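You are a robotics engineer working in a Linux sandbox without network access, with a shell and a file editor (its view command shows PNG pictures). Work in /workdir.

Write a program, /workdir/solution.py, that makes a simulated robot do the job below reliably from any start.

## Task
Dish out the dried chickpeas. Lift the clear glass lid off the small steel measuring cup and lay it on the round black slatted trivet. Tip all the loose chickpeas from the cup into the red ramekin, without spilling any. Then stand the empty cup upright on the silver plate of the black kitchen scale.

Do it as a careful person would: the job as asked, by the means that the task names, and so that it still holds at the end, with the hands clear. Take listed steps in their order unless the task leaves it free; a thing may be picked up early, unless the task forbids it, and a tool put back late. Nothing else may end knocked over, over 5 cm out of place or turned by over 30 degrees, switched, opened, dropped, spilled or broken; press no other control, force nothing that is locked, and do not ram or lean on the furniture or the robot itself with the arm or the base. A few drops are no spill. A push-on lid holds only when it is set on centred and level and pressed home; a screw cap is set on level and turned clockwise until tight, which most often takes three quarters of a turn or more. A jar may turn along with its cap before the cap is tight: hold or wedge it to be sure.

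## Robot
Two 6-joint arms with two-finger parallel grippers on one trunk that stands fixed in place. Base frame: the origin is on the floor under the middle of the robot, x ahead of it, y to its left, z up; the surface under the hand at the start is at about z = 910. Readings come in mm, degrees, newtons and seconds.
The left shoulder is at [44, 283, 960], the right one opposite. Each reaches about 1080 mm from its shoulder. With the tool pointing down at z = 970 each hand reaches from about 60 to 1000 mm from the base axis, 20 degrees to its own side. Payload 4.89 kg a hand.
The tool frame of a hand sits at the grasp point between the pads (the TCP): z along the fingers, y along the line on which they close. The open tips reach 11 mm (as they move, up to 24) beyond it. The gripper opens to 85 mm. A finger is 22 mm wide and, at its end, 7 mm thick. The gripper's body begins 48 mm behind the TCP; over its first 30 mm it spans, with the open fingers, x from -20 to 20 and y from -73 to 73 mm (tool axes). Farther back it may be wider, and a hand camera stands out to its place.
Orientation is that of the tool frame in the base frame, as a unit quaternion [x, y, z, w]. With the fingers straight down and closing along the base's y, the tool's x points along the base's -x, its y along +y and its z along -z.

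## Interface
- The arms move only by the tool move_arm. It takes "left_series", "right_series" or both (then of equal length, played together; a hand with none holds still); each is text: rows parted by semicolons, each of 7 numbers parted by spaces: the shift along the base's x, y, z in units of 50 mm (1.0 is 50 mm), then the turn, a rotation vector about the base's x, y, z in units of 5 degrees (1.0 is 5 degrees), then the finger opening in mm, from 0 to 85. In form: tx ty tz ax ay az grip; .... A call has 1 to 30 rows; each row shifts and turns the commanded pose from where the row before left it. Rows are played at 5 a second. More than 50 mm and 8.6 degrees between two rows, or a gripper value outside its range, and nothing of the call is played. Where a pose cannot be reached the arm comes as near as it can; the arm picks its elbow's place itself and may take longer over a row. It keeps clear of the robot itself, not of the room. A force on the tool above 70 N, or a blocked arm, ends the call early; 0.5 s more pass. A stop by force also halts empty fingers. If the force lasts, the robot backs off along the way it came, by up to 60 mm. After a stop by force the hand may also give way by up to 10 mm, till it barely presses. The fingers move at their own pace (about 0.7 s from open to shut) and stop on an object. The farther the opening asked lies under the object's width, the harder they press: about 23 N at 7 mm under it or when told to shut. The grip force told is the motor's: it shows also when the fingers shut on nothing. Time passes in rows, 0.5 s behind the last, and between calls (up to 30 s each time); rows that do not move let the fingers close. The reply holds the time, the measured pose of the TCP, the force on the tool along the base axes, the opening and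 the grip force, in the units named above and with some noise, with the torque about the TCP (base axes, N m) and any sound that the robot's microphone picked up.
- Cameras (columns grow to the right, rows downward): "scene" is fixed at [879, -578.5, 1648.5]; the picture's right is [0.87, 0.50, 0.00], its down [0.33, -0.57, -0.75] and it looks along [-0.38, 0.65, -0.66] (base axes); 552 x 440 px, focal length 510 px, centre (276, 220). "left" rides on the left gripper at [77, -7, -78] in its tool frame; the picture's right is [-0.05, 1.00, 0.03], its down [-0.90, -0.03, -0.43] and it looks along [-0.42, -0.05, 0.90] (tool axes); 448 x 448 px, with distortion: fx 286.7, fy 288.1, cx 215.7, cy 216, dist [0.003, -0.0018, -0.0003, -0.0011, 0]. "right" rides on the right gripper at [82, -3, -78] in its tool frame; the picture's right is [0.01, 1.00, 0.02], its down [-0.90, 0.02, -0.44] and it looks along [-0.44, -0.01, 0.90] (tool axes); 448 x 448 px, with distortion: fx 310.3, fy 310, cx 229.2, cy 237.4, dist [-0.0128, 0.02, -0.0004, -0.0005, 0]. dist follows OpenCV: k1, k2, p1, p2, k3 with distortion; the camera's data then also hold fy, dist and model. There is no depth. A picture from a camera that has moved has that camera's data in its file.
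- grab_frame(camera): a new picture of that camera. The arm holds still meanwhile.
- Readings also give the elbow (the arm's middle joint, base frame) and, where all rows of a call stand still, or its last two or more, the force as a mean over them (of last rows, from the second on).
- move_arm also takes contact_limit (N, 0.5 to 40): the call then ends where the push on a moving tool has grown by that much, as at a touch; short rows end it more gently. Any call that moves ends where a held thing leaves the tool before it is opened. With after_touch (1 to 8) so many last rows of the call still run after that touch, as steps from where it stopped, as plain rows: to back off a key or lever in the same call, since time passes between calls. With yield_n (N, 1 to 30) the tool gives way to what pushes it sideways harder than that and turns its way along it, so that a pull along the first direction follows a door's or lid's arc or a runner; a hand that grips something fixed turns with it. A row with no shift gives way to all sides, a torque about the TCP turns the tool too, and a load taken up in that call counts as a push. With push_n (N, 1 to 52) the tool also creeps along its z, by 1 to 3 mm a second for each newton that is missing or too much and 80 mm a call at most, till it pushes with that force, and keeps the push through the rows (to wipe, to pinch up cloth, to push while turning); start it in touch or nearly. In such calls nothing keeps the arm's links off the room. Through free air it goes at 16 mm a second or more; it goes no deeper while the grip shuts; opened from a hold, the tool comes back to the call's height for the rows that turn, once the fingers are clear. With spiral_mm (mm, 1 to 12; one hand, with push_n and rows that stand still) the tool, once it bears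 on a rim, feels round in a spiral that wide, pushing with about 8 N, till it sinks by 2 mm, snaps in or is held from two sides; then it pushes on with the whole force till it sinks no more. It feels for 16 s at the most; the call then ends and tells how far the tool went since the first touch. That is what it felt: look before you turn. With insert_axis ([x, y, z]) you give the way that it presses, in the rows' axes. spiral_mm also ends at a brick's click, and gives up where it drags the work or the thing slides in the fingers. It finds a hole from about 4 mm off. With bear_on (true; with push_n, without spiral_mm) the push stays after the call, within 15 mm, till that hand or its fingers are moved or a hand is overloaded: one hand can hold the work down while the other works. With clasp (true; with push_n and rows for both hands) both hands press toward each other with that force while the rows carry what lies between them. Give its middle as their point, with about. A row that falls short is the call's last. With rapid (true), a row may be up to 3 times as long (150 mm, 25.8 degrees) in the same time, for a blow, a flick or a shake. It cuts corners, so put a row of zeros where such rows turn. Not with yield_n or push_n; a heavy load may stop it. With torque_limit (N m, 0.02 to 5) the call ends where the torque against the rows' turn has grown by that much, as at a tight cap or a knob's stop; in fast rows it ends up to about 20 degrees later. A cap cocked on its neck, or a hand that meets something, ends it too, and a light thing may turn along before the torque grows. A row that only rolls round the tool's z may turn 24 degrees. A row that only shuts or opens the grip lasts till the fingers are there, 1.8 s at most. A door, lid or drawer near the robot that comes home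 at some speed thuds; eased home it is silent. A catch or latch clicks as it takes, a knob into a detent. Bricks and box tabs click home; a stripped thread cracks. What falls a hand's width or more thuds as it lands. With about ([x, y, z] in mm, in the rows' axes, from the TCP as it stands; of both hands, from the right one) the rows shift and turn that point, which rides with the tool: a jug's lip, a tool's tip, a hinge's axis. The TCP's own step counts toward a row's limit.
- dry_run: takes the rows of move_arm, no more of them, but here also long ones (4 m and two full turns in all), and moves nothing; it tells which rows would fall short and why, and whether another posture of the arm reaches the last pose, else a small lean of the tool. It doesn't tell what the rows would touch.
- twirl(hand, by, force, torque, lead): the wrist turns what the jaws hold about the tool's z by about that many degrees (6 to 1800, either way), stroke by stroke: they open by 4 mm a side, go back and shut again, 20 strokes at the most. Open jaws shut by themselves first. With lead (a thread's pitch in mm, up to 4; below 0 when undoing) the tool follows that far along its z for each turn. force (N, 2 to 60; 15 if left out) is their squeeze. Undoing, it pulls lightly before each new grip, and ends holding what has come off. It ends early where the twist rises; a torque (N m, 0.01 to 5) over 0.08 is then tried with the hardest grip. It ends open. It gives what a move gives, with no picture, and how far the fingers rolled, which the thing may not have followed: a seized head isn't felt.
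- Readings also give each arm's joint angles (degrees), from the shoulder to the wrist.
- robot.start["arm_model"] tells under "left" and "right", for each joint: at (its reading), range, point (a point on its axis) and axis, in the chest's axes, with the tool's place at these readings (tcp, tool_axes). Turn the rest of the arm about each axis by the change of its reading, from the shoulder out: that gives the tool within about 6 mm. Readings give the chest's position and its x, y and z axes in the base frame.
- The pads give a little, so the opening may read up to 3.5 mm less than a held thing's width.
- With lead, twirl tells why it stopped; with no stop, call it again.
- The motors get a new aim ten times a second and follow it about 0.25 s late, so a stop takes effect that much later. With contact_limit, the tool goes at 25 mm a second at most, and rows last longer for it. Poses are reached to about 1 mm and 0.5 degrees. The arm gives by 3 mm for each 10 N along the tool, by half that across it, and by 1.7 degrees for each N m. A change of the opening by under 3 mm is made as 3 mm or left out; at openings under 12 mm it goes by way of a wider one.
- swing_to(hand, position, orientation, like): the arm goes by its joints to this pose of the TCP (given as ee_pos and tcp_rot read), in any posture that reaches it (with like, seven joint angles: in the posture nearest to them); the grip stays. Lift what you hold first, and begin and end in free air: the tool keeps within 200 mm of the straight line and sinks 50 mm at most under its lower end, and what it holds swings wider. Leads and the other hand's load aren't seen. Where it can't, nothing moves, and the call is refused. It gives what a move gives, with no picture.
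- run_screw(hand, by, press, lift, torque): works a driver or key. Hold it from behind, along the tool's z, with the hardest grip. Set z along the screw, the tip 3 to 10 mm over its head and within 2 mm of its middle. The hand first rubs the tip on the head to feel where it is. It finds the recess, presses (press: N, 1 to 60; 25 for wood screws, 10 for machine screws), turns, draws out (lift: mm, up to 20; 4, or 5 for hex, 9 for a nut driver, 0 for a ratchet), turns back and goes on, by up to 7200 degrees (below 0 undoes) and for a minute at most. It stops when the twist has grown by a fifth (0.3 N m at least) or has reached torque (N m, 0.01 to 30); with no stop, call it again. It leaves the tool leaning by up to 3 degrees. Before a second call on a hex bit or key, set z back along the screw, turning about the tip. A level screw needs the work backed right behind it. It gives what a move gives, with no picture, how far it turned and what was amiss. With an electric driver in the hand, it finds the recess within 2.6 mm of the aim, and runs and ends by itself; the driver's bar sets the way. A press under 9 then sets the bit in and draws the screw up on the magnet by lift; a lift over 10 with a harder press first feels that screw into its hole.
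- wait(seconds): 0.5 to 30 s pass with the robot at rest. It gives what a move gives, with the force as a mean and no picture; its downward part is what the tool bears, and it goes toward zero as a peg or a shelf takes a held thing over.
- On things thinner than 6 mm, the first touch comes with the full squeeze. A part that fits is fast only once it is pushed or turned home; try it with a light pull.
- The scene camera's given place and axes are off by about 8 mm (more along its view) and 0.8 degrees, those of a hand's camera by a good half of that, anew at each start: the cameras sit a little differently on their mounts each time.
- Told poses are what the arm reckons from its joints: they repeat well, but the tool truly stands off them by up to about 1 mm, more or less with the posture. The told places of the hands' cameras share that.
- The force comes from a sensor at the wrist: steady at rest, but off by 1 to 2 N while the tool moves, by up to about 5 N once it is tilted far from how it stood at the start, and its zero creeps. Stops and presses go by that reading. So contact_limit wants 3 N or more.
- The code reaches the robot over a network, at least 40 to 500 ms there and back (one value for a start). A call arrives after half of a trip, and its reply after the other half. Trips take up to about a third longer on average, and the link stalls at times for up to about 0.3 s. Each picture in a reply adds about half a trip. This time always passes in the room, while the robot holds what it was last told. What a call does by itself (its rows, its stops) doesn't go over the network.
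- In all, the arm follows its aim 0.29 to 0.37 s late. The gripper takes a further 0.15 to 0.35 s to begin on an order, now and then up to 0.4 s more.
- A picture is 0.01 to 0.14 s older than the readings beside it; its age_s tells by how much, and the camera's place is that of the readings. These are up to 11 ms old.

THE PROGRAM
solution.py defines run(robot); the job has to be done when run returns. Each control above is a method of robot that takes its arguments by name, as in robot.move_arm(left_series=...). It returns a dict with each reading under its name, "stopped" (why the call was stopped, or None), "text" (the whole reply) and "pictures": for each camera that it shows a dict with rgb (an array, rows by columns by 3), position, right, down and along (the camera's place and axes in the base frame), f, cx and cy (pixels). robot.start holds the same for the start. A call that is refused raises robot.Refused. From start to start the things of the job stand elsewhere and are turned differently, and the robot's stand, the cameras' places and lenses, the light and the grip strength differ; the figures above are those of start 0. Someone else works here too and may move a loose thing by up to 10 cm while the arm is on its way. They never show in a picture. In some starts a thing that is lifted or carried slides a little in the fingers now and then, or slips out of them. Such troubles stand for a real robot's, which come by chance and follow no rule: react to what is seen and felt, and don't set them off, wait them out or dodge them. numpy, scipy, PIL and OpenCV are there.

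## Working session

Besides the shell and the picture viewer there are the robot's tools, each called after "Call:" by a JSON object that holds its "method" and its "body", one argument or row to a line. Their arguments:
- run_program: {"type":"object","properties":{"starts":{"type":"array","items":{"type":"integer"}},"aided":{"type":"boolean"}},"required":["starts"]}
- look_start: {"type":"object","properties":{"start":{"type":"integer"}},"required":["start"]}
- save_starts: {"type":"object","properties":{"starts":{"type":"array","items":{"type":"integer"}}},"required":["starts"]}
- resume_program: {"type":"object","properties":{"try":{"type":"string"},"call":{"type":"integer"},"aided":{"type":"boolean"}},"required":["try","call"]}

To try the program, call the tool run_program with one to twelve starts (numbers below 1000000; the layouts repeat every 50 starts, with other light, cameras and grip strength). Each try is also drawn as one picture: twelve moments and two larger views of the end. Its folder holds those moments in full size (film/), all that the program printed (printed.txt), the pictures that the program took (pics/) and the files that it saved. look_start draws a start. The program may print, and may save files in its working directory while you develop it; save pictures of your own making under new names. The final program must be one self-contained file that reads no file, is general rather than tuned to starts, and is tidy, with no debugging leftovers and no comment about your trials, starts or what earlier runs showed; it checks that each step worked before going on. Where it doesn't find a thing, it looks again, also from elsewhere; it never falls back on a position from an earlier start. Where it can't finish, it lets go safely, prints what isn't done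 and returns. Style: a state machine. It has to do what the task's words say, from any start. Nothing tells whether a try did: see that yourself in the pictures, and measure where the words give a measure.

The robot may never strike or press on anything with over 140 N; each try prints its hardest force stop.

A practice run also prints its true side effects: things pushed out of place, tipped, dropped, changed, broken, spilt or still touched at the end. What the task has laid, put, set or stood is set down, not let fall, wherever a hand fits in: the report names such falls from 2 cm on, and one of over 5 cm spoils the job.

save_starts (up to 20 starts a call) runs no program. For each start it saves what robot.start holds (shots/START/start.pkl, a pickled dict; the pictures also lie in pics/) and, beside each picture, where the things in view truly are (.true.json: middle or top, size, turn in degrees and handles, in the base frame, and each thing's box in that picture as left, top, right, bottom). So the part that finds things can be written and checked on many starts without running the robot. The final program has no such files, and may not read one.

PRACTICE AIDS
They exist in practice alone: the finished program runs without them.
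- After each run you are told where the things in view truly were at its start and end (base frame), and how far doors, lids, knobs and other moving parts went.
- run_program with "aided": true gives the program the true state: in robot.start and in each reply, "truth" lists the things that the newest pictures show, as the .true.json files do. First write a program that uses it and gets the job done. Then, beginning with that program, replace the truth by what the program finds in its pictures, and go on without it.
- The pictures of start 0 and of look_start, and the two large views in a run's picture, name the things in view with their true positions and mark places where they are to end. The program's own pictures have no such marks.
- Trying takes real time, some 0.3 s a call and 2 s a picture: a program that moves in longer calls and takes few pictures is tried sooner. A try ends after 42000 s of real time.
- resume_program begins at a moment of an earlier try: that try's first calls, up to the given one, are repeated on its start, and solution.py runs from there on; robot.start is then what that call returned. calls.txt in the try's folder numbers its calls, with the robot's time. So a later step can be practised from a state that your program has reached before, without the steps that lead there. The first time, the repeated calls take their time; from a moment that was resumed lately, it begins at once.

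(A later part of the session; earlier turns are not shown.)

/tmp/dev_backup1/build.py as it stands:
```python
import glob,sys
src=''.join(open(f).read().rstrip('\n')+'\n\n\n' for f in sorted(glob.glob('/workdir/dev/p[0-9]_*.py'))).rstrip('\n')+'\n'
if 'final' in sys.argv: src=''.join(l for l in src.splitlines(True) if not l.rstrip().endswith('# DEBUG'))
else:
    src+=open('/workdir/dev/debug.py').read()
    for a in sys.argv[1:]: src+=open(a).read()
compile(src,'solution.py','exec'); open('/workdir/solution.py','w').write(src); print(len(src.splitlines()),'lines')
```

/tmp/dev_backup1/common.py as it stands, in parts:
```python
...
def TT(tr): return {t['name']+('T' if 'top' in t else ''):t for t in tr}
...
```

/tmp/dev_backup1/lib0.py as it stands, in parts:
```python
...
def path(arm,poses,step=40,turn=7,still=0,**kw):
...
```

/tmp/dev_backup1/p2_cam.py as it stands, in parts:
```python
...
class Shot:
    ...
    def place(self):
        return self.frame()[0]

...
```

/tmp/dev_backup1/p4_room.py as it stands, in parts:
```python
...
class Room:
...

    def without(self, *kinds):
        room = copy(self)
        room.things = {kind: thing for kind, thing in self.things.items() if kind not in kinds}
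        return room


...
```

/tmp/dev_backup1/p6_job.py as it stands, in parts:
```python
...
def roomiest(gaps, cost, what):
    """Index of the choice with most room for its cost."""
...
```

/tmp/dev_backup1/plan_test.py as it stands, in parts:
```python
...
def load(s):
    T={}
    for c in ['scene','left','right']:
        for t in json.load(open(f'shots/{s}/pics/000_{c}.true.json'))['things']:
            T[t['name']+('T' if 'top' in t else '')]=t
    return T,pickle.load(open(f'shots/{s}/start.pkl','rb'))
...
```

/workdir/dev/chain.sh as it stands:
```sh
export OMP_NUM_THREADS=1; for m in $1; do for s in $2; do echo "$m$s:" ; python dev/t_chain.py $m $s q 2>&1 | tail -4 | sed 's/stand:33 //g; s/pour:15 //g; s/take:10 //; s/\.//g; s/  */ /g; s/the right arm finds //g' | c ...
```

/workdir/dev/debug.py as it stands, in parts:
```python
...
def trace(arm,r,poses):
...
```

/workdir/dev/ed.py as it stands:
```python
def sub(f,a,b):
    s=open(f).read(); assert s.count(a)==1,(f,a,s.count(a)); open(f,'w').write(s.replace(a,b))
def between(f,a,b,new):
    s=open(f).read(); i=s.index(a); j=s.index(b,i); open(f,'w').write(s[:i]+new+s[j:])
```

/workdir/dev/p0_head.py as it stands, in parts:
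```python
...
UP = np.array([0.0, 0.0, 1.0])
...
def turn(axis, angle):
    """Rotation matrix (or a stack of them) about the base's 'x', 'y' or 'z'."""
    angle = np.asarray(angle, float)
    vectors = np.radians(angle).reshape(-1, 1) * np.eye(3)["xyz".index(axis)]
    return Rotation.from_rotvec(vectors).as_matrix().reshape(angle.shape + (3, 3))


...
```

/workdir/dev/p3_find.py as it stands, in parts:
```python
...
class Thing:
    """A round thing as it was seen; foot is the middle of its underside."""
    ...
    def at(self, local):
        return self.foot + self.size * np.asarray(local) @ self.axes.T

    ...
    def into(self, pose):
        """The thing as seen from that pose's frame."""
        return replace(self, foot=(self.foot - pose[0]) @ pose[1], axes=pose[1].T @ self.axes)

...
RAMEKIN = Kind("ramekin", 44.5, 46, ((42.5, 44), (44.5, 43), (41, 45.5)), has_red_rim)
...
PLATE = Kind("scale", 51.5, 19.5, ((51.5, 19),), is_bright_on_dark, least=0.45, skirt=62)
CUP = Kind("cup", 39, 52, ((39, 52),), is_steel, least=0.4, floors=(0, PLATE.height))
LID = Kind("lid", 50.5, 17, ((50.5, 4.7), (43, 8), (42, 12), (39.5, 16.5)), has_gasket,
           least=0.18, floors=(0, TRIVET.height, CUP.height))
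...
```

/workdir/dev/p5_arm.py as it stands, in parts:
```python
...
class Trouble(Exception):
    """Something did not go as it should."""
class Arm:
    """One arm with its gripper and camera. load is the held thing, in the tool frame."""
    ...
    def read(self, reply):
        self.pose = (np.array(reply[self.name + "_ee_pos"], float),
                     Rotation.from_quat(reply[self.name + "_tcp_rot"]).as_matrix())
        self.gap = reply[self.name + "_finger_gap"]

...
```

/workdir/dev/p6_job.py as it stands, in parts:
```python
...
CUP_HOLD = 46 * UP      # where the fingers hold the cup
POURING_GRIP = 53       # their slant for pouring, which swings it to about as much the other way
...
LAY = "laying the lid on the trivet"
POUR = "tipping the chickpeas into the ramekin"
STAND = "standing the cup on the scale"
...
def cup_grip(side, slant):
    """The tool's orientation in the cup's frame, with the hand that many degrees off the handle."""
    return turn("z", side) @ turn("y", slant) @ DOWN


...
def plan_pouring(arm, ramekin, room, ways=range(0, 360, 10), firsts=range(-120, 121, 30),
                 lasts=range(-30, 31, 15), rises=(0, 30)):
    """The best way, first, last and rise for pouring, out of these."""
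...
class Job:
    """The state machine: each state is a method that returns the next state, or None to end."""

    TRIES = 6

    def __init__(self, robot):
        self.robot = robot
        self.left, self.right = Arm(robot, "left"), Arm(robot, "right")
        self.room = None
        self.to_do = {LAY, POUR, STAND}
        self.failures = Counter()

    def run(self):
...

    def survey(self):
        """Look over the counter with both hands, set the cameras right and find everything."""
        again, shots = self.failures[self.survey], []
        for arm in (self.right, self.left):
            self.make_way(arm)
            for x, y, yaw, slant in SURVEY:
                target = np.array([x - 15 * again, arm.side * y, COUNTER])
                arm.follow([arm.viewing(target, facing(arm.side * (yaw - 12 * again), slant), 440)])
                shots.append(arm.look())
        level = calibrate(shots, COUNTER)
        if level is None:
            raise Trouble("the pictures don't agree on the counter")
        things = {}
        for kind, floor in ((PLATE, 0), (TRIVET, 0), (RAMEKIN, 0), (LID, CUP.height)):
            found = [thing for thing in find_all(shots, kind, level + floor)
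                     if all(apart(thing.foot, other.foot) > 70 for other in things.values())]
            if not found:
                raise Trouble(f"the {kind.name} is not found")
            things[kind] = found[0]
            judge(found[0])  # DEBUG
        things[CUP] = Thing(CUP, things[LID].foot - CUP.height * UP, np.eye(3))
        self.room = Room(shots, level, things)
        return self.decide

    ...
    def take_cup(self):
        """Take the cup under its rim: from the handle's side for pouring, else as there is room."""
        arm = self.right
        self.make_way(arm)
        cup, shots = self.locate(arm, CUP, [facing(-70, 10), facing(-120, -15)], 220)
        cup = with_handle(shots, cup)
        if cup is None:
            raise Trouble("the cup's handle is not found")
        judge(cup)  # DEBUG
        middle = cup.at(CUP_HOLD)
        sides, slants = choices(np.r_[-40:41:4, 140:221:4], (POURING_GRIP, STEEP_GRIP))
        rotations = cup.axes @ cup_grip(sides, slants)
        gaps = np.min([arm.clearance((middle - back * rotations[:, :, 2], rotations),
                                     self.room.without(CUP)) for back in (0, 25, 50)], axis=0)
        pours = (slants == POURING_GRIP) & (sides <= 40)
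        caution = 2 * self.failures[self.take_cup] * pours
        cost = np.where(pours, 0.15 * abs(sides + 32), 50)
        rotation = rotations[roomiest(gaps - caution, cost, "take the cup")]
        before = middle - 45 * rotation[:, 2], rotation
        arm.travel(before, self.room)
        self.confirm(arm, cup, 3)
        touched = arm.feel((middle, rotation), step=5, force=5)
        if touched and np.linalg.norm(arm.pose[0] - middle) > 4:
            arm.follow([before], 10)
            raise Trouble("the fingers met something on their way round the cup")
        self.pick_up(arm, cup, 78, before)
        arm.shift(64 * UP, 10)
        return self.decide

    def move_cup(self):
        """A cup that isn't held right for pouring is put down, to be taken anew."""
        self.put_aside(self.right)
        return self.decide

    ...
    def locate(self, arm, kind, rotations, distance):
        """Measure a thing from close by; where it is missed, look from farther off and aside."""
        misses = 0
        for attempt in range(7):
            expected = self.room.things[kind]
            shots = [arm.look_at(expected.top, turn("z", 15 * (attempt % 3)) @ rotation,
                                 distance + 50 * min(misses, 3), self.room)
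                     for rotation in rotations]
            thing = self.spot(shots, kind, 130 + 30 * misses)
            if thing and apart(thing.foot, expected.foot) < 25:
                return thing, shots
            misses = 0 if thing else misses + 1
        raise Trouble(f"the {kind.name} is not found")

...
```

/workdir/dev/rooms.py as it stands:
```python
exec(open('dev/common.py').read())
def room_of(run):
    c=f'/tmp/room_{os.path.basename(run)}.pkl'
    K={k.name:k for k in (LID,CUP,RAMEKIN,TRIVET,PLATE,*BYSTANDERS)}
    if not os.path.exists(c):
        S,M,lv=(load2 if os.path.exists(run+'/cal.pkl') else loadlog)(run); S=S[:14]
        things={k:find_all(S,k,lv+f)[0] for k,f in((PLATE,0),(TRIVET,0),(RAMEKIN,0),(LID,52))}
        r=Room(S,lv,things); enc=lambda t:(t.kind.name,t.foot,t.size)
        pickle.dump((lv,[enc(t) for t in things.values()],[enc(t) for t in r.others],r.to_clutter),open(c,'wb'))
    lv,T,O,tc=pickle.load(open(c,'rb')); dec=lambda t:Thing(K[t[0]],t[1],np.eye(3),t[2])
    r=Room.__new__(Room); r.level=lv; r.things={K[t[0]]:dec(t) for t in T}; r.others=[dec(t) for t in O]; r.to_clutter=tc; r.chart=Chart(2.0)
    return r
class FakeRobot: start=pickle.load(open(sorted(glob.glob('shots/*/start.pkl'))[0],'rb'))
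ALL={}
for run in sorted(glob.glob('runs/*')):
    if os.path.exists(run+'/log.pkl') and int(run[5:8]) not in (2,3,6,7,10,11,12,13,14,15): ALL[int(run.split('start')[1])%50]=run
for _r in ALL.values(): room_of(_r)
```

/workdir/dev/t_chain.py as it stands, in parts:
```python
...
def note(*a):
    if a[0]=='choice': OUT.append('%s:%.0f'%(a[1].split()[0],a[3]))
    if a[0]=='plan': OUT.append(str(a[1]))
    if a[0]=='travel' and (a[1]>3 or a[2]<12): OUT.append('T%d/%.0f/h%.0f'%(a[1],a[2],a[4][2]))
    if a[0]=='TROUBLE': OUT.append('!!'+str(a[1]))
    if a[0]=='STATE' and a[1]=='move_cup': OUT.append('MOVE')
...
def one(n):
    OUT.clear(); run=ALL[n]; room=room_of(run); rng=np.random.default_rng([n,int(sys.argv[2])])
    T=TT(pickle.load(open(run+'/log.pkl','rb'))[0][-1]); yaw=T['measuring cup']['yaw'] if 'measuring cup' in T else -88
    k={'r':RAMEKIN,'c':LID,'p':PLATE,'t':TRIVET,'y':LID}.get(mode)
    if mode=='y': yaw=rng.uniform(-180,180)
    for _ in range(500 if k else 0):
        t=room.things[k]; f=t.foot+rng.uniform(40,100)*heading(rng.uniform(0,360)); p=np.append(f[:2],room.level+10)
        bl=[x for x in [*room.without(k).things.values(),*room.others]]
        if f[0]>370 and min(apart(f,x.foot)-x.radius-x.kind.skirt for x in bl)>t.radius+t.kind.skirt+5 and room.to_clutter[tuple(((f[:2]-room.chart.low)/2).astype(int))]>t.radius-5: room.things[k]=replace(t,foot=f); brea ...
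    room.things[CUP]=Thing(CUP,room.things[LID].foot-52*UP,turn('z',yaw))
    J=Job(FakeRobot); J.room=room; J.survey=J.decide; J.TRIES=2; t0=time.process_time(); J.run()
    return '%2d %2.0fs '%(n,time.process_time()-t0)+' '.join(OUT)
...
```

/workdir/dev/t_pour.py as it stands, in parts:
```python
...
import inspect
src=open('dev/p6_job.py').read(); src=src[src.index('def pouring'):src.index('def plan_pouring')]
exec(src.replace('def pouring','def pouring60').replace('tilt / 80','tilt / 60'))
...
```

Call:
{"method": "run_program", "body": {
  "starts": [104,105,106,112,71,72],
  "aided": true
}}

```text
start 104: the program ran to its end; ended at 315 s after 135 calls; force stops 0; side effects: none; picture: runs/023_start104/film.png
truly, at the start (base frame, mm): glass jar lid middle [441.0, -33.0, 975.0], turned -86.0 degrees; trivet top [464.0, 211.0, 932.0], turned -91.0 degrees; measuring cup middle [444.0, -75.0, 940.0], turned -86.0 degrees; ramekin middle [623.0, 103.0, 937.0], turned 120.0 degrees; scale plate top [875.0, -89.0, 934.0], turned -75.0 degrees; coconut oil bowl middle [472.0, -272.0, 948.0], turned -86.0 degrees; trivet middle [464.0, 211.0, 923.0], turned -91.0 degrees; coconut oil lump middle [461.0, -260.0, 927.0]; lavender bottle cap middle [484.0, -371.0, 975.0], turned -27.0 degrees; coconut oil lump middle [457.0, -292.0, 925.0]; coconut oil lump middle [495.0, -280.0, 927.0]; coconut oil lump middle [485.0, -297.0, 926.0]; ribbed glass bowl middle [610.0, -173.0, 959.0], turned -97.0 degrees; tea tree bottle cap middle [535.0, -384.0, 975.0], turned -84.0 degrees; lavender oil bottle middle [484.0, -371.0, 946.0], turned -27.0 degrees
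truly, at the end (base frame, mm): glass jar lid middle [463.0, 211.0, 941.0], turned -168.0 degrees; trivet top [464.0, 211.0, 932.0], turned -91.0 degrees; measuring cup middle [865.0, -129.0, 960.0], turned -104.0 degrees; ramekin middle [623.0, 103.0, 937.0], turned 120.0 degrees; scale plate top [875.0, -89.0, 934.0], turned -75.0 degrees; lavender bottle cap middle [484.0, -371.0, 975.0], turned -27.0 degrees; pot holder middle [442.0, 448.0, 920.0], turned -135.0 degrees; tea tree bottle cap middle [535.0, -384.0, 975.0], turned -84.0 degrees; lavender oil bottle middle [484.0, -371.0, 946.0], turned -27.0 degrees; teaspoon middle [429.0, -695.0, 921.0], turned 74.0 degrees; spoon middle [499.0, -634.0, 923.0], turned 77.0 degrees; tea tree oil bottle middle [535.0, -384.0, 946.0], turned -84.0 degrees; coconut oil bowl middle [472.0, -272.0, 948.0], turned -86.0 degrees
truly, parts that move: scale power button slides from 0 (shut) to 2 (open) mm: -0 at the start, -0 to -0 on the way, -0 at the end; scale tare button slides from 0 (shut) to 2 (open) mm: -0 at the start, -0 to -0 on the way, -0 at the end; hot plate dial turns from 0 (shut) to 165 (open) degrees: 0 at the start, 0 to 0 on the way, 0 at the end; top island chest drawer slides from 0 (shut) to 475 (open) mm: 0 at the start, 0 to 0 on the way, 0 at the end
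lay_lid: the lid slipped out of the fingers
The job is done.

start 105: the program ran to its end; ended at 312 s after 139 calls; force stops 0; side effects: none; picture: runs/023_start105/film.png
truly, at the start (base frame, mm): glass jar lid middle [478.0, -22.0, 962.0], turned -83.0 degrees; trivet top [459.0, 196.0, 920.0], turned -75.0 degrees; measuring cup middle [483.0, -64.0, 928.0], turned -83.0 degrees; ramekin middle [822.0, 158.0, 925.0], turned 34.0 degrees; scale plate top [915.0, -56.0, 921.0], turned -78.0 degrees; coconut oil bowl middle [521.0, -259.0, 936.0], turned -83.0 degrees; trivet middle [459.0, 196.0, 911.0], turned -75.0 degrees; coconut oil lump middle [509.0, -248.0, 915.0]; ribbed glass bowl middle [639.0, -140.0, 947.0], turned -101.0 degrees; coconut oil lump middle [508.0, -280.0, 913.0]; coconut oil lump middle [545.0, -266.0, 914.0]; coconut oil lump middle [536.0, -283.0, 913.0]; lavender bottle cap middle [567.0, -341.0, 962.0], turned -84.0 degrees
truly, at the end (base frame, mm): glass jar lid middle [458.0, 195.0, 928.0], turned -171.0 degrees; trivet top [459.0, 196.0, 920.0], turned -75.0 degrees; measuring cup middle [912.0, -93.0, 947.0], turned -97.0 degrees; ramekin middle [822.0, 158.0, 925.0], turned 34.0 degrees; scale plate top [915.0, -56.0, 921.0], turned -78.0 degrees; pot holder middle [433.0, 452.0, 908.0], turned -75.0 degrees; tea tree bottle cap middle [579.0, -394.0, 962.0], turned -94.0 degrees; lavender bottle cap middle [567.0, -341.0, 962.0], turned -84.0 degrees; teaspoon middle [501.0, -684.0, 909.0], turned 77.0 degrees
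truly, parts that move: scale power button slides from 0 (shut) to 2 (open) mm: -0 at the start, -0 to -0 on the way, -0 at the end; scale tare button slides from 0 (shut) to 2 (open) mm: -0 at the start, -0 to -0 on the way, -0 at the end; hot plate dial turns from 0 (shut) to 165 (open) degrees: 0 at the start, 0 to 0 on the way, 0 at the end; top island chest drawer slides from 0 (shut) to 475 (open) mm: 0 at the start, 0 to 0 on the way, 0 at the end
take_lid: the lid slipped out of the fingers
lay_lid: the lid slipped out of the fingers
The job is done.

start 106: the program ran to its end; ended at 270 s after 128 calls; force stops 0; side effects: none; picture: runs/023_start106/film.png
truly, at the start (base frame, mm): glass jar lid middle [403.0, 20.0, 966.0], turned -84.0 degrees; trivet top [418.0, 275.0, 923.0], turned 17.0 degrees; measuring cup middle [408.0, -22.0, 931.0], turned -84.0 degrees; ramekin middle [517.0, 115.0, 928.0], turned 2.0 degrees; scale plate top [850.0, -21.0, 925.0], turned -84.0 degrees; ribbed glass bowl middle [533.0, -98.0, 950.0], turned -113.0 degrees; coconut oil bowl middle [444.0, -217.0, 940.0], turned -84.0 degrees; lavender bottle cap middle [496.0, -293.0, 966.0], turned -65.0 degrees; coconut oil lump middle [432.0, -206.0, 918.0]; coconut oil lump middle [467.0, -225.0, 918.0]; coconut oil lump middle [458.0, -241.0, 917.0]; coconut oil lump middle [430.0, -238.0, 916.0]; hot plate dial middle [591.0, 372.0, 973.0], turned to 0.0 degrees (shut 0.0, open 165.0); lavender oil bottle middle [496.0, -293.0, 937.0], turned -65.0 degrees; shea butter bowl middle [588.0, -268.0, 940.0], turned -74.0 degrees; shea butter lump middle [570.0, -253.0, 916.0]
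truly, at the end (base frame, mm): glass jar lid middle [419.0, 276.0, 932.0], turned -26.0 degrees; trivet top [418.0, 275.0, 923.0], turned 17.0 degrees; measuring cup middle [809.0, -14.0, 951.0], turned 170.0 degrees; ramekin middle [517.0, 115.0, 928.0], turned 2.0 degrees; scale plate top [850.0, -21.0, 925.0], turned -84.0 degrees; pot holder middle [383.0, 553.0, 911.0], turned -88.0 degrees; tea tree bottle cap middle [501.0, -358.0, 966.0], turned -114.0 degrees; teaspoon middle [418.0, -642.0, 912.0], turned 76.0 degrees; spoon middle [520.0, -581.0, 914.0], turned 88.0 degrees; lavender bottle cap middle [496.0, -293.0, 966.0], turned -65.0 degrees; tea tree oil bottle middle [501.0, -358.0, 937.0], turned -114.0 degrees; hot plate dial middle [591.0, 372.0, 973.0], turned to 0.0 degrees (shut 0.0, open 165.0); timer dial middle [584.0, -645.0, 953.0], turned to 0.0 degrees (shut 0.0, open 355.0); lotion jar lid middle [638.0, -544.0, 952.0], turned -89.0 degrees
truly, parts that move: hot plate dial turns from 0 (shut) to 165 (open) degrees: 0 at the start, 0 to 0 on the way, 0 at the end; scale tare button slides from 0 (shut) to 2 (open) mm: -0 at the start, -0 to -0 on the way, -0 at the end; scale power button slides from 0 (shut) to 2 (open) mm: -0 at the start, -0 to -0 on the way, -0 at the end; timer dial turns from 0 (shut) to 355 (open) degrees: 0 at the start, 0 to 0 on the way, 0 at the end
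lay_lid: the lid slipped out of the fingers
The job is done.

start 112: the program ran to its end; ended at 335 s after 132 calls; force stops 0; side effects: ramekin was pushed out of place; picture: runs/023_start112/film.png
truly, at the start (base frame, mm): glass jar lid middle [417.0, -15.0, 970.0], turned -90.0 degrees; trivet top [461.0, 262.0, 927.0], turned -177.0 degrees; measuring cup middle [417.0, -58.0, 935.0], turned -90.0 degrees; ramekin middle [618.0, 147.0, 932.0], turned 91.0 degrees; scale plate top [856.0, -91.0, 929.0], turned -75.0 degrees; coconut oil bowl middle [432.0, -256.0, 944.0], turned -90.0 degrees; lavender bottle cap middle [476.0, -336.0, 970.0], turned -71.0 degrees; coconut oil lump middle [422.0, -243.0, 922.0]; ribbed glass bowl middle [598.0, -153.0, 954.0], turned -79.0 degrees; coconut oil lump middle [455.0, -265.0, 922.0]; trivet middle [461.0, 262.0, 918.0], turned -177.0 degrees; coconut oil lump middle [417.0, -275.0, 920.0]; coconut oil lump middle [444.0, -281.0, 921.0]; tea tree bottle cap middle [441.0, -394.0, 970.0], turned -142.0 degrees; lavender oil bottle middle [476.0, -336.0, 941.0], turned -71.0 degrees; shea butter bowl middle [571.0, -321.0, 944.0], turned -80.0 degrees
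truly, at the end (base frame, mm): glass jar lid middle [462.0, 262.0, 936.0], turned -179.0 degrees; trivet top [461.0, 261.0, 927.0], turned -177.0 degrees; measuring cup middle [852.0, -132.0, 955.0], turned -96.0 degrees; ramekin middle [654.0, 197.0, 932.0], turned 123.0 degrees; scale plate top [856.0, -91.0, 929.0], turned -75.0 degrees; tea tree bottle cap middle [441.0, -394.0, 970.0], turned -142.0 degrees; tea tree oil bottle middle [441.0, -394.0, 941.0], turned -142.0 degrees; lavender bottle cap middle [476.0, -336.0, 970.0], turned -71.0 degrees; pot holder middle [464.0, 497.0, 915.0], turned -90.0 degrees; spoon middle [450.0, -641.0, 918.0], turned 92.0 degrees; teaspoon middle [362.0, -675.0, 916.0], turned 70.0 degrees; timer dial middle [527.0, -695.0, 957.0], turned to 0.0 degrees (shut 0.0, open 355.0); lavender oil bottle middle [476.0, -336.0, 941.0], turned -71.0 degrees; lotion jar lid middle [617.0, -574.0, 956.0], turned -70.0 degrees; kitchen timer middle [527.0, -695.0, 926.0], turned -105.0 degrees; coconut oil bowl middle [432.0, -256.0, 944.0], turned -90.0 degrees
truly, parts that move: scale power button slides from 0 (shut) to 2 (open) mm: -0 at the start, -0 to -0 on the way, -0 at the end; scale tare button slides from 0 (shut) to 2 (open) mm: -0 at the start, -0 to -0 on the way, -0 at the end; hot plate dial turns from 0 (shut) to 165 (open) degrees: 0 at the start, 0 to 0 on the way, 0 at the end; top island chest drawer slides from 0 (shut) to 475 (open) mm: 0 at the start, 0 to 0 on the way, 0 at the end; timer dial turns from 0 (shut) to 355 (open) degrees: 0 at the start, 0 to 0 on the way, 0 at the end
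lay_lid: the lid slipped out of the fingers
The job is done.

start 71: the program ran to its end; ended at 282 s after 113 calls; force stops 0; side effects: none; picture: runs/023_start71/film.png
truly, at the start (base frame, mm): glass jar lid middle [451.0, -26.0, 973.0], turned -89.0 degrees; trivet top [453.0, 186.0, 931.0], turned -47.0 degrees; measuring cup middle [452.0, -68.0, 939.0], turned -89.0 degrees; ramekin middle [669.0, 9.0, 936.0], turned 151.0 degrees; scale plate top [899.0, -120.0, 933.0], turned -76.0 degrees; trivet middle [453.0, 186.0, 922.0], turned -47.0 degrees; coconut oil bowl middle [469.0, -266.0, 947.0], turned -89.0 degrees; ribbed glass bowl middle [607.0, -162.0, 958.0], turned -102.0 degrees; coconut oil lump middle [459.0, -253.0, 926.0]; coconut oil lump middle [492.0, -275.0, 926.0]; coconut oil lump middle [454.0, -285.0, 924.0]; lavender bottle cap middle [490.0, -368.0, 974.0], turned -74.0 degrees; coconut oil lump middle [481.0, -291.0, 925.0]; hot plate dial middle [671.0, 307.0, 980.0], turned to 0.0 degrees (shut 0.0, open 165.0); lavender oil bottle middle [490.0, -368.0, 945.0], turned -74.0 degrees; shea butter bowl middle [608.0, -329.0, 947.0], turned -79.0 degrees
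truly, at the end (base frame, mm): glass jar lid middle [454.0, 187.0, 939.0], turned -89.0 degrees; trivet top [453.0, 186.0, 931.0], turned -47.0 degrees; measuring cup middle [892.0, -160.0, 958.0], turned -101.0 degrees; ramekin middle [669.0, 9.0, 936.0], turned 151.0 degrees; scale plate top [899.0, -120.0, 933.0], turned -76.0 degrees; tea tree bottle cap middle [492.0, -420.0, 974.0], turned -133.0 degrees; lavender bottle cap middle [490.0, -368.0, 974.0], turned -74.0 degrees; tea tree oil bottle middle [492.0, -420.0, 945.0], turned -133.0 degrees; spoon middle [456.0, -639.0, 922.0], turned 81.0 degrees; teaspoon middle [391.0, -682.0, 920.0], turned 83.0 degrees; pot holder middle [485.0, 454.0, 919.0], turned -47.0 degrees; lavender oil bottle middle [490.0, -368.0, 945.0], turned -74.0 degrees; timer dial middle [568.0, -704.0, 961.0], turned to 0.0 degrees (shut 0.0, open 355.0); coconut oil bowl middle [469.0, -266.0, 947.0], turned -89.0 degrees; coconut oil lump middle [454.0, -285.0, 924.0]
truly, parts that move: hot plate dial turns from 0 (shut) to 165 (open) degrees: 0 at the start, 0 to 0 on the way, 0 at the end; scale power button slides from 0 (shut) to 2 (open) mm: -0 at the start, -0 to -0 on the way, -0 at the end; scale tare button slides from 0 (shut) to 2 (open) mm: -0 at the start, -0 to -0 on the way, -0 at the end; top island chest drawer slides from 0 (shut) to 475 (open) mm: 0 at the start, 0 to 0 on the way, 0 at the end; timer dial turns from 0 (shut) to 355 (open) degrees: 0 at the start, 0 to 0 on the way, 0 at the end
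The job is done.

start 72: the program ran to its end; ended at 293 s after 115 calls; force stops 0; side effects: none; picture: runs/023_start72/film.png
truly, at the start (base frame, mm): glass jar lid middle [470.0, -102.0, 976.0], turned -96.0 degrees; trivet top [528.0, 54.0, 934.0], turned -87.0 degrees; measuring cup middle [466.0, -144.0, 942.0], turned -96.0 degrees; ramekin middle [707.0, -27.0, 939.0], turned -82.0 degrees; scale plate top [871.0, -248.0, 935.0], turned -90.0 degrees; trivet middle [528.0, 54.0, 925.0], turned -87.0 degrees; coconut oil bowl middle [461.0, -343.0, 950.0], turned -96.0 degrees; coconut oil lump middle [452.0, -329.0, 929.0]; ribbed glass bowl middle [587.0, -212.0, 961.0], turned -111.0 degrees; coconut oil lump middle [443.0, -360.0, 927.0]; lavender bottle cap middle [452.0, -451.0, 976.0], turned -108.0 degrees; coconut oil lump middle [482.0, -355.0, 928.0]; coconut oil lump middle [470.0, -369.0, 927.0]
truly, at the end (base frame, mm): glass jar lid middle [529.0, 54.0, 942.0], turned -96.0 degrees; trivet top [528.0, 54.0, 934.0], turned -87.0 degrees; measuring cup middle [877.0, -288.0, 961.0], turned -82.0 degrees; ramekin middle [707.0, -27.0, 939.0], turned -82.0 degrees; scale plate top [871.0, -248.0, 935.0], turned -90.0 degrees; lavender bottle cap middle [452.0, -451.0, 976.0], turned -108.0 degrees; tea tree bottle cap middle [515.0, -494.0, 976.0], turned -139.0 degrees; lavender oil bottle middle [452.0, -451.0, 947.0], turned -108.0 degrees; tea tree oil bottle middle [515.0, -494.0, 947.0], turned -139.0 degrees; coconut oil bowl middle [461.0, -343.0, 950.0], turned -96.0 degrees; coconut oil lump middle [443.0, -360.0, 927.0]; coconut oil lump middle [470.0, -369.0, 927.0]; coconut oil lump middle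 [482.0, -355.0, 928.0]; coconut oil lump middle [452.0, -329.0, 929.0]; teaspoon middle [349.0, -753.0, 923.0], turned 64.0 degrees; spoon middle [421.0, -736.0, 925.0], turned 44.0 degrees
truly, parts that move: scale power button slides from 0 (shut) to 2 (open) mm: -0 at the start, -0 to -0 on the way, -0 at the end; hot plate dial turns from 0 (shut) to 165 (open) degrees: 0 at the start, 0 to 0 on the way, 0 at the end; scale tare button slides from 0 (shut) to 2 (open) mm: -0 at the start, -0 to -0 on the way, -0 at the end; top island chest drawer slides from 0 (shut) to 475 (open) mm: 0 at the start, 0 to 0 on the way, 0 at the end
The job is done.
```

```bash
cd /workdir && python - <<'EOF'
exec(open('dev/ed.py').read())
sub('dev/p4_room.py','''    def without(self, *kinds):
        room = copy(self)
        room.things = {kind: thing for kind, thing in self.things.items() if kind not in kinds}
        return room
''','''    def without(self, kind):
        room = copy(self)
        room.things = {other: thing for other, thing in self.things.items() if other is not kind}
        return room

    def unsure_of(self, kind):
        """The room in which that thing may stand anywhere within 100 mm of its noted place."""
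        room = self.without(kind)
        room.things[kind] = replace(self.things[kind], kind=replace(kind, skirt=kind.skirt + 100))
        return room
''')
sub('dev/p6_job.py',"distance + 50 * min(misses, 3), self.room)","distance + 50 * min(misses, 3), self.room.unsure_of(kind))")
EOF
sed -n '/STATE pour/,/STATE check_cup/p' runs/021_start24/trace.txt | cut -c1-150;  sed -n '/STATE pour/,/STATE check_cup/p' runs/021_start22/trace.txt | cut -c1-150
```

```text
STATE pour
choice pour 2932 13.61 15.00
travel 13 17.69 mid [475.  10. 101.]
  r 186.70 30 [ 502.   54. 1016.] err 0.57 gap 78.90 F [-0.9, -1.8, -1.7]   
  r 190.50 14 [ 536.  110. 1010.] err 0.25 gap 78.90 F [-0.1, -2.6, -2.1]   
  shot 29 held [-0.7 -0.5  6.1] [-1.2 -0.1] 0.36
  seen ramekin [643.3  70.6 918.8] size 1.00 lean 0.00 yaw 0.00 score 0.54 looks 1.72 second 0.00 
choice pour 2544 15.00 15.00
plan [280. -60.   0.   0.]
travel 2 13.34 mid [635. 124. 140.]
  r 195.10 12 [ 635.  124. 1027.] err 0.38 gap 78.90 F [-0.2, -2.8, -1.8]   
  r 200.90 24 [ 637.  108. 1022.] err 2.23 gap 77.90 F [0.9, -2.4, 3.1]   
  shot 30 held [-0.8 -0.4  7.1] [-4.4 -1.2] 0.40
confirm ramekin 0.88 2.36
  r 205.40 15 [ 642.   95. 1012.] err 1.33 gap 77.90 F [0.3, -4.0, 3.3]   
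  shot 31 held [0.6 0.  8.6] [-11.2  -2.3] 0.32
choice pour 66 -2.28 -2.28
plan [295. -60.   0.   0.]
  r 212.90 30 [ 642.   78. 1011.] err 2.16 gap 77.90 F [-0.5, 1.0, 2.3]   
  r 214.40 3 [ 643.   75. 1013.] err 0.85 gap 77.90 F [-0.3, 0.9, 2.1]   
  shot 32 held [-1.2 -0.4  6.9] [-11.3  -2.7] 0.39
left over 0.00
  r 222.30 23 [ 625.  114. 1026.] err 0.26 gap 77.90 F [0.6, -0.3, -0.5]   
  shot 33 held [-1.5 -0.4  7. ] [-11.1  -2.3] 0.37
arrived 7432.55
  r 227.80 20 [ 623.  120. 1026.] err 0.76 gap 77.90 F [0.5, -2.0, -1.5]   
STATE decide
STATE stand_cup
choice stand the cup 65 29.54 29.54
travel 2 14.56 mid [ 713. -185.  140.]
  r 232.80 20 [ 714. -186. 1040.] err 0.74 gap 77.90 F [-0.8, -1.8, -1.7]   
  shot 34 held [-1.7 -0.2  7. ] [-11.3  -2.1] 0.33
  seen scale [ 810.4 -262.1  918.8] size 0.99 lean 0.00 yaw 0.00 score 0.73 looks 1.33 second 0.00 
choice stand the cup 64 29.60 29.60
travel 2 21.48 mid [ 735. -191.   86.]
  r 235.60 6 [ 735. -191. 1005.] err 0.45 gap 77.90 F [-0.6, -2.2, -1.9]   
  shot 35 held [-1.4 -0.1  7.7] [-10.9  -2.8] 0.30
  seen scale [ 810.4 -261.9  918.8] size 0.99 lean 0.00 yaw 0.00 score 0.72 looks 1.33 second 0.00 
choice stand the cup 62 28.53 28.53
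travel 2 16.95 mid [ 810. -262.   81.]
  r 238.80 9 [ 810. -262. 1000.] err 0.59 gap 77.90 F [-0.6, -1.9, -1.5]   
  r 242.00 15 [ 810. -262.  984.] err 10.89 gap 77.90 F [-0.4, -2.0, 0.2]  stopped in row 12 (right hand): the force on the tool changed by as mu 
set True [-0.2 -0.   1.9]
  r 243.90 2 [ 810. -262.  984.] err 0.00 gap 85.10 F [-0.5, -2.1, -0.4]   
  r 246.20 7 [ 797. -246. 1036.] err 0.75 gap 85.10 F [-0.5, -2.1, -1.1]   
STATE check_cup
STATE pour
choice pour 1515 14.42 15.00
travel 4 18.11 mid [598. -66. 142.]
  r 125.70 15 [ 655. -119. 1074.] err 0.76 gap 78.00 F [-1.6, -1.7, -1.1]   
  shot 25 held [-0.5 -0.4  5.7] [0.1 0. ] 0.32
  seen ramekin [706.1 -28.2 916.1] size 1.00 lean 0.00 yaw 0.00 score 0.46 looks 1.09 second 0.00 
choice pour 1515 15.00 15.00
plan [160.  90.   0.  30.]
travel 2 15.94 mid [757. -46. 109.]
  r 129.40 10 [ 757.  -47. 1025.] err 0.69 gap 78.00 F [-1.7, -1.8, -0.9]   
  r 135.10 25 [ 743.  -41. 1018.] err 0.90 gap 78.00 F [-0.9, -0.7, -1.3]   
  shot 26 held [-0.7 -0.7  4.6] [-1.5 -0.3] 0.30
confirm ramekin 0.94 3.11
  r 140.70 24 [ 731.  -36. 1010.] err 0.70 gap 78.00 F [0.6, -0.9, -2.8]   
  shot 27 held [-1.9 -1.4  6.2] [-3.9 -2. ] 0.20
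choice pour 54 6.74 6.74
plan [165.  90.   0.  50.]
  r 147.60 30 [ 714.  -29. 1041.] err 0.81 gap 78.00 F [1.7, -1.7, -5.3]   
  shot 28 held [-2.2 -1.3  4.7] [-0.8 -1. ] 0.32
left over 0.42
  r 155.10 25 [ 752.  -38. 1024.] err 0.22 gap 78.00 F [-1.2, -0.7, -0.2]   
  shot 29 held [-1.4 -0.9  4.7] [-0.7  0.5] 0.28
arrived 5496.01
  r 160.20 21 [ 761.  -40. 1026.] err 0.41 gap 78.00 F [-1.6, -1.8, -0.4]   
STATE decide
STATE stand_cup
choice stand the cup 9 5.46 5.46
travel 2 15.44 mid [ 766. -326.  105.]
  r 164.50 18 [ 766. -326. 1022.] err 0.89 gap 78.00 F [-1.5, -2.0, -2.1]   
  shot 30 held [-2.4 -1.   6.7] [-0.1 -1.7] 0.21
  seen scale [ 871.1 -248.1  916.1] size 0.99 lean 0.00 yaw 0.00 score 0.72 looks 1.34 second 0.00 
choice stand the cup 9 0.34 0.34
travel 2 15.70 mid [ 785. -312.   81.]
  r 166.50 5 [ 785. -313.  997.] err 1.13 gap 78.00 F [-1.6, -1.6, -1.8]   
  shot 31 held [-0.9 -0.9  4.2] [-1.1  0.2] 0.28
  seen scale [ 871.6 -247.9  916.1] size 0.99 lean 0.00 yaw 0.00 score 0.70 looks 1.33 second 0.00 
choice stand the cup 9 7.81 7.81
travel 2 36.74 mid [ 871. -247.  110.]
  r 169.60 11 [ 872. -247. 1002.] err 0.36 gap 78.00 F [-1.5, -2.1, -1.6]   
  r 172.80 15 [ 872. -247.  983.] err 8.92 gap 78.00 F [-1.1, -1.6, -0.1]  stopped in row 13 (right hand): the force on the tool changed by as mu 
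set True [ 0.8 -0.  -0.1]
  r 174.30 2 [ 872. -247.  983.] err 0.10 gap 85.20 F [-1.3, -1.6, -1.2]   
  r 176.40 7 [ 856. -263. 1031.] err 0.54 gap 85.20 F [-0.8, -2.0, -1.7]   
STATE check_cup
```

```bash
cd /workdir && python - <<'EOF'
import cv2,glob,numpy as np
fs=sorted(glob.glob('runs/021_*/clutter.png'))
ims=[]
for f in fs:
    im=cv2.resize(cv2.imread(f),None,fx=0.55,fy=0.55); cv2.putText(im,f.split('start')[1].split('/')[0],(5,20),0,0.6,(0,0,255),2); cv2.rectangle(im,(0,0),im.shape[1::-1],(0,255,0)); ims.append(im)
sc=cv2.resize(cv2.imread(sorted(glob.glob('runs/021_start22/film/*'))[0]),ims[0].shape[1::-1])
p=cv2.resize(cv2.imread(sorted(glob.glob('runs/021_start22/pics/*right*png'))[2]),ims[0].shape[1::-1])
ims+=[sc,p]
cv2.imwrite('v/cl21.png',np.vstack([np.hstack(ims[i:i+4]) for i in (0,4,8)]))
EOF
```

```text
(no output)
```

View /workdir/v/cl21.png

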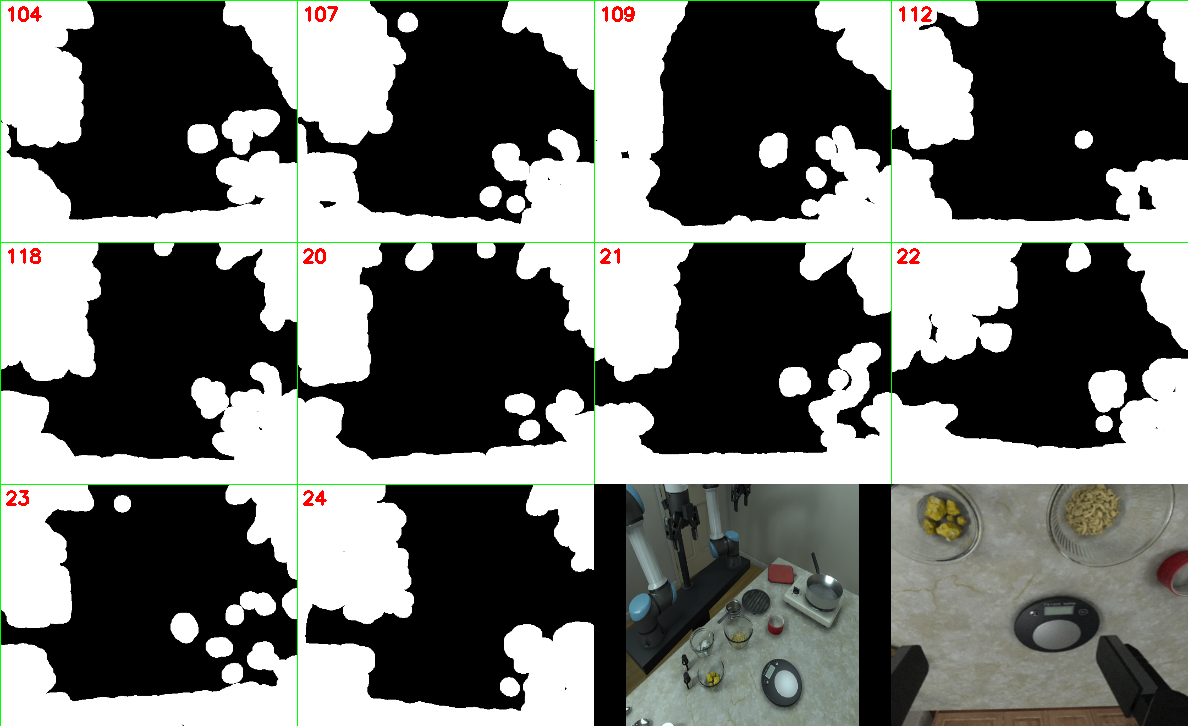

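```bash
cd /workdir && cat > dev/t_reach.py <<'EOF'
exec(open('dev/rooms.py').read())
rows=[]
for n in sorted(ALL):
    r=room_of(ALL[n]); t=open(ALL[n]+'/trace.txt').read() if os.path.exists(ALL[n]+'/trace.txt') else ''
    import re
    m=re.search(r'seen cup .* yaw (-[5-9]\d\.\d+|-1[01]\d\.\d+)',t)
    T=TT(pickle.load(open(ALL[n]+'/log.pkl','rb'))[0][-1])
    yaw=T['measuring cup']['yaw'] if 'measuring cup' in T else float(m[1])
    c=r.things[LID].foot; R=turn('z',yaw+90)
    print(n,'cup',c[:2].round(),yaw,'ram',r.things[RAMEKIN].foot[:2].round(),((r.things[RAMEKIN].foot-c)@R)[:2].round(),'plate',r.things[PLATE].foot[:2].round(),((r.things[PLATE].foot-c)@R)[:2].round())
arm=Arm(FakeRobot,'right'); room=room_of(ALL[5])
cup=Thing(CUP,room.things[LID].foot-52*UP,turn('z',-83)); del room.things[LID]
arm.pose=(cup.at(CUP_HOLD),cup.axes@cup_grip(-32,53)); arm.load=cup.into(arm.pose)
for y in range(260,40,-30):
    s=''
    for x in range(760,1000,20):
        ram=room.things[RAMEKIN]=Thing(RAMEKIN,np.array([x,y,room.level]),np.eye(3))
        try: s+='%4d'%plan_pouring(arm,ram,room)[0]
        except Trouble: s+='   .'
    print('%4d'%y,s)
EOF
python dev/t_reach.py 2>&1 | tail -40
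```

```text
0 cup [421.  16.] -86.0 ram [676. 145.] [264. 111.] plate [848. -46.] [422. -91.]
1 cup [448. -69.] -90.0 ram [673.  67.] [225. 136.] plate [ 860. -175.] [ 411. -106.]
2 cup [488. -66.] -93.0 ram [721.  57.] [226. 135.] plate [ 926. -215.] [ 444. -126.]
3 cup [409. -58.] -96.0 ram [685.  38.] [265. 124.] plate [ 822. -219.] [ 427. -117.]
4 cup [441. -33.] -86.0 ram [621. 105.] [190. 125.] plate [874. -88.] [429. -86.]
5 cup [479. -22.] -83.0 ram [823. 159.] [363. 139.] plate [916. -56.] [430. -87.]
6 cup [404.  20.] -84.0 ram [516. 117.] [122.  84.] plate [851. -21.] [440. -87.]
7 cup [422. -41.] -94.0 ram [649.  33.] [222.  90.] plate [ 824. -172.] [ 411. -103.]
8 cup [422. -34.] -84.0 ram [580.  89.] [170. 106.] plate [846. -64.] [419. -74.]
9 cup [405.  12.] -87.0 ram [636. 176.] [239. 152.] plate [844. -74.] [ 434. -109.]
10 cup [488.  32.] -84.0 ram [663. 142.] [186.  92.] plate [912. -30.] [ 415. -106.]
11 cup [453.  41.] -85.0 ram [692. 169.] [250. 107.] plate [872.  -4.] [414. -81.]
12 cup [417. -16.] -90.0 ram [617. 149.] [200. 164.] plate [856. -91.] [439. -76.]
13 cup [429.  34.] -86.0 ram [643.  71.] [216.  23.] plate [874. -57.] [ 438. -121.]
14 cup [ 463. -102.] -96.0 ram [649. -76.] [182.  45.] plate [ 903. -232.] [451. -83.]
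15 cup [420.  36.] -87.0 ram [639.  57.] [219.  10.] plate [873. -26.] [449. -85.]
16 cup [469. -94.] -92.0 ram [788. -34.] [317.  71.] plate [ 886. -217.] [ 421. -109.]
17 cup [461.  -2.] -91.0 ram [730.  65.] [267.  72.] plate [913. -99.] [453. -89.]
18 cup [432. -47.] -92.0 ram [614.  99.] [177. 152.] plate [ 841. -136.] [412. -75.]
19 cup [482.   5.] -89.0 ram [840.  91.] [359.  80.] plate [921. -60.] [438. -73.]
20 cup [450.   2.] -87.0 ram [479. 137.] [ 36. 134.] plate [903. -55.] [450. -81.]
21 cup [452. -25.] -89.0 ram [668.  10.] [217.  32.] plate [ 899. -120.] [ 446. -102.]
22 cup [ 470. -102.] -96.0 ram [707. -25.] [228. 101.] plate [ 871. -247.] [ 414. -102.]
23 cup [452.  -0.] -85.0 ram [794. 150.] [353. 120.] plate [891. -79.] [ 430. -116.]
24 cup [ 402. -109.] -95.0 ram [644.  72.] [225. 202.] plate [ 810. -262.] [ 420. -116.]
 260    .   .   .   .   .   .   .   .   .   .   .   .
 230  170 180 180 170   .   .   .   .   .   .   .   .
 200  160 160 180 160 160   .   .   .   .   .   .   .
 170  170 160 160 160 160 150 160   .   .   .   .   .
 140  170 170 160 160 160 150 140   .   .   .   .   .
 110  170 170 170 170 150 150 140 140   .   .   .   .
  80  170 180 150 150 150 150 150 140 280   .   .   .
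  50  150 270 160 160 160 160 150 150 290 270   .   .
```

```bash
cd /workdir && python - <<'EOF'
exec(open('dev/ed.py').read())
f='dev/p6_job.py'
between(f,"    TRIES = 6\n","    def survey(self):",'''    TRIES = 7

    def __init__(self, robot):
        self.robot = robot
        self.left, self.right = Arm(robot, "left"), Arm(robot, "right")
        self.room = None
        self.to_do = {LAY, POUR, STAND}
        self.tries = Counter()

    def run(self):
        state = self.decide
        while state:
            note('STATE', state.__name__)  # DEBUG
            try:
                state = state()
            except Trouble as trouble:
                print(f"{state.__name__}: {trouble}")
                note('TROUBLE', trouble)  # DEBUG
                state = self.recover

    def next_step(self):
        """The state that serves the first step not done, given what the hands hold."""
        if self.room is None:
            return self.survey
        if LAY in self.to_do:
            return self.lay_lid if self.left.load else self.take_lid
        if not self.to_do:
            return self.check_lid
        if not self.right.load:
            return self.take_cup
        to_handle, _, upward = self.right.load.axes[2]      # the way that the fingers point
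        slanted = upward > -0.73
        if POUR in self.to_do:
            return self.pour if slanted and to_handle < -0.45 else self.move_cup
        return self.move_cup if slanted and self.scale_is_hemmed_in else self.stand_cup

    @property
    def scale_is_hemmed_in(self):
        return self.tries[self.stand_cup] >= 3

    # ---- states

    def decide(self):
        """Go on with the job, unless the step at hand has been tried too often."""
        state = self.next_step()
        self.tries[state] += 1
        return state if self.tries[state] <= self.TRIES else self.give_up

''')
sub(f,"again, shots = self.failures[self.survey], []","again, shots = self.tries[self.survey] - 1, []")
between(f,"        pours = (slants == POURING_GRIP)","        before = middle - 45",'''        pours = (slants == POURING_GRIP) & (sides <= 40)
        caution = 2 * self.tries[self.take_cup] * pours
        cost = np.where(pours, 0.15 * abs(sides + 32), 50) + 3 * slants * self.scale_is_hemmed_in
        rotation = rotations[roomiest(gaps - caution, cost, "take the cup")]
''')
sub(f,'''"""A cup that isn't held right for pouring is put down, to be taken anew."""''','''"""A cup that isn't held right for the next step is put down, to be taken anew."""''')
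EOF
cat > dev/x6.py <<'EOF'


# experiment: the first three tries at standing the cup fail
_stand = Job.stand_cup
def stand_cup(self):
    if self.tries[self.stand_cup] <= 3:
        raise Trouble("forced")
    return _stand(self)
Job.stand_cup = stand_cup
EOF
sed -i 's/J.survey=J.decide; J.TRIES=2/J.TRIES=4/' dev/t_chain.py; sed -i 's/not in (2,3,6,7,10,11,12,13,14,15)/not in (2,3,6,7,10,11,12,13,14,15,22,23)/' dev/rooms.py
time sh dev/chain.sh "- r p" "4"; python dev/build.py dev/x6.py
```

```text
-4:
r4:
p4:
1266 lines
real	2m50.504s
user	4m15.192s
sys	0m13.757s
```

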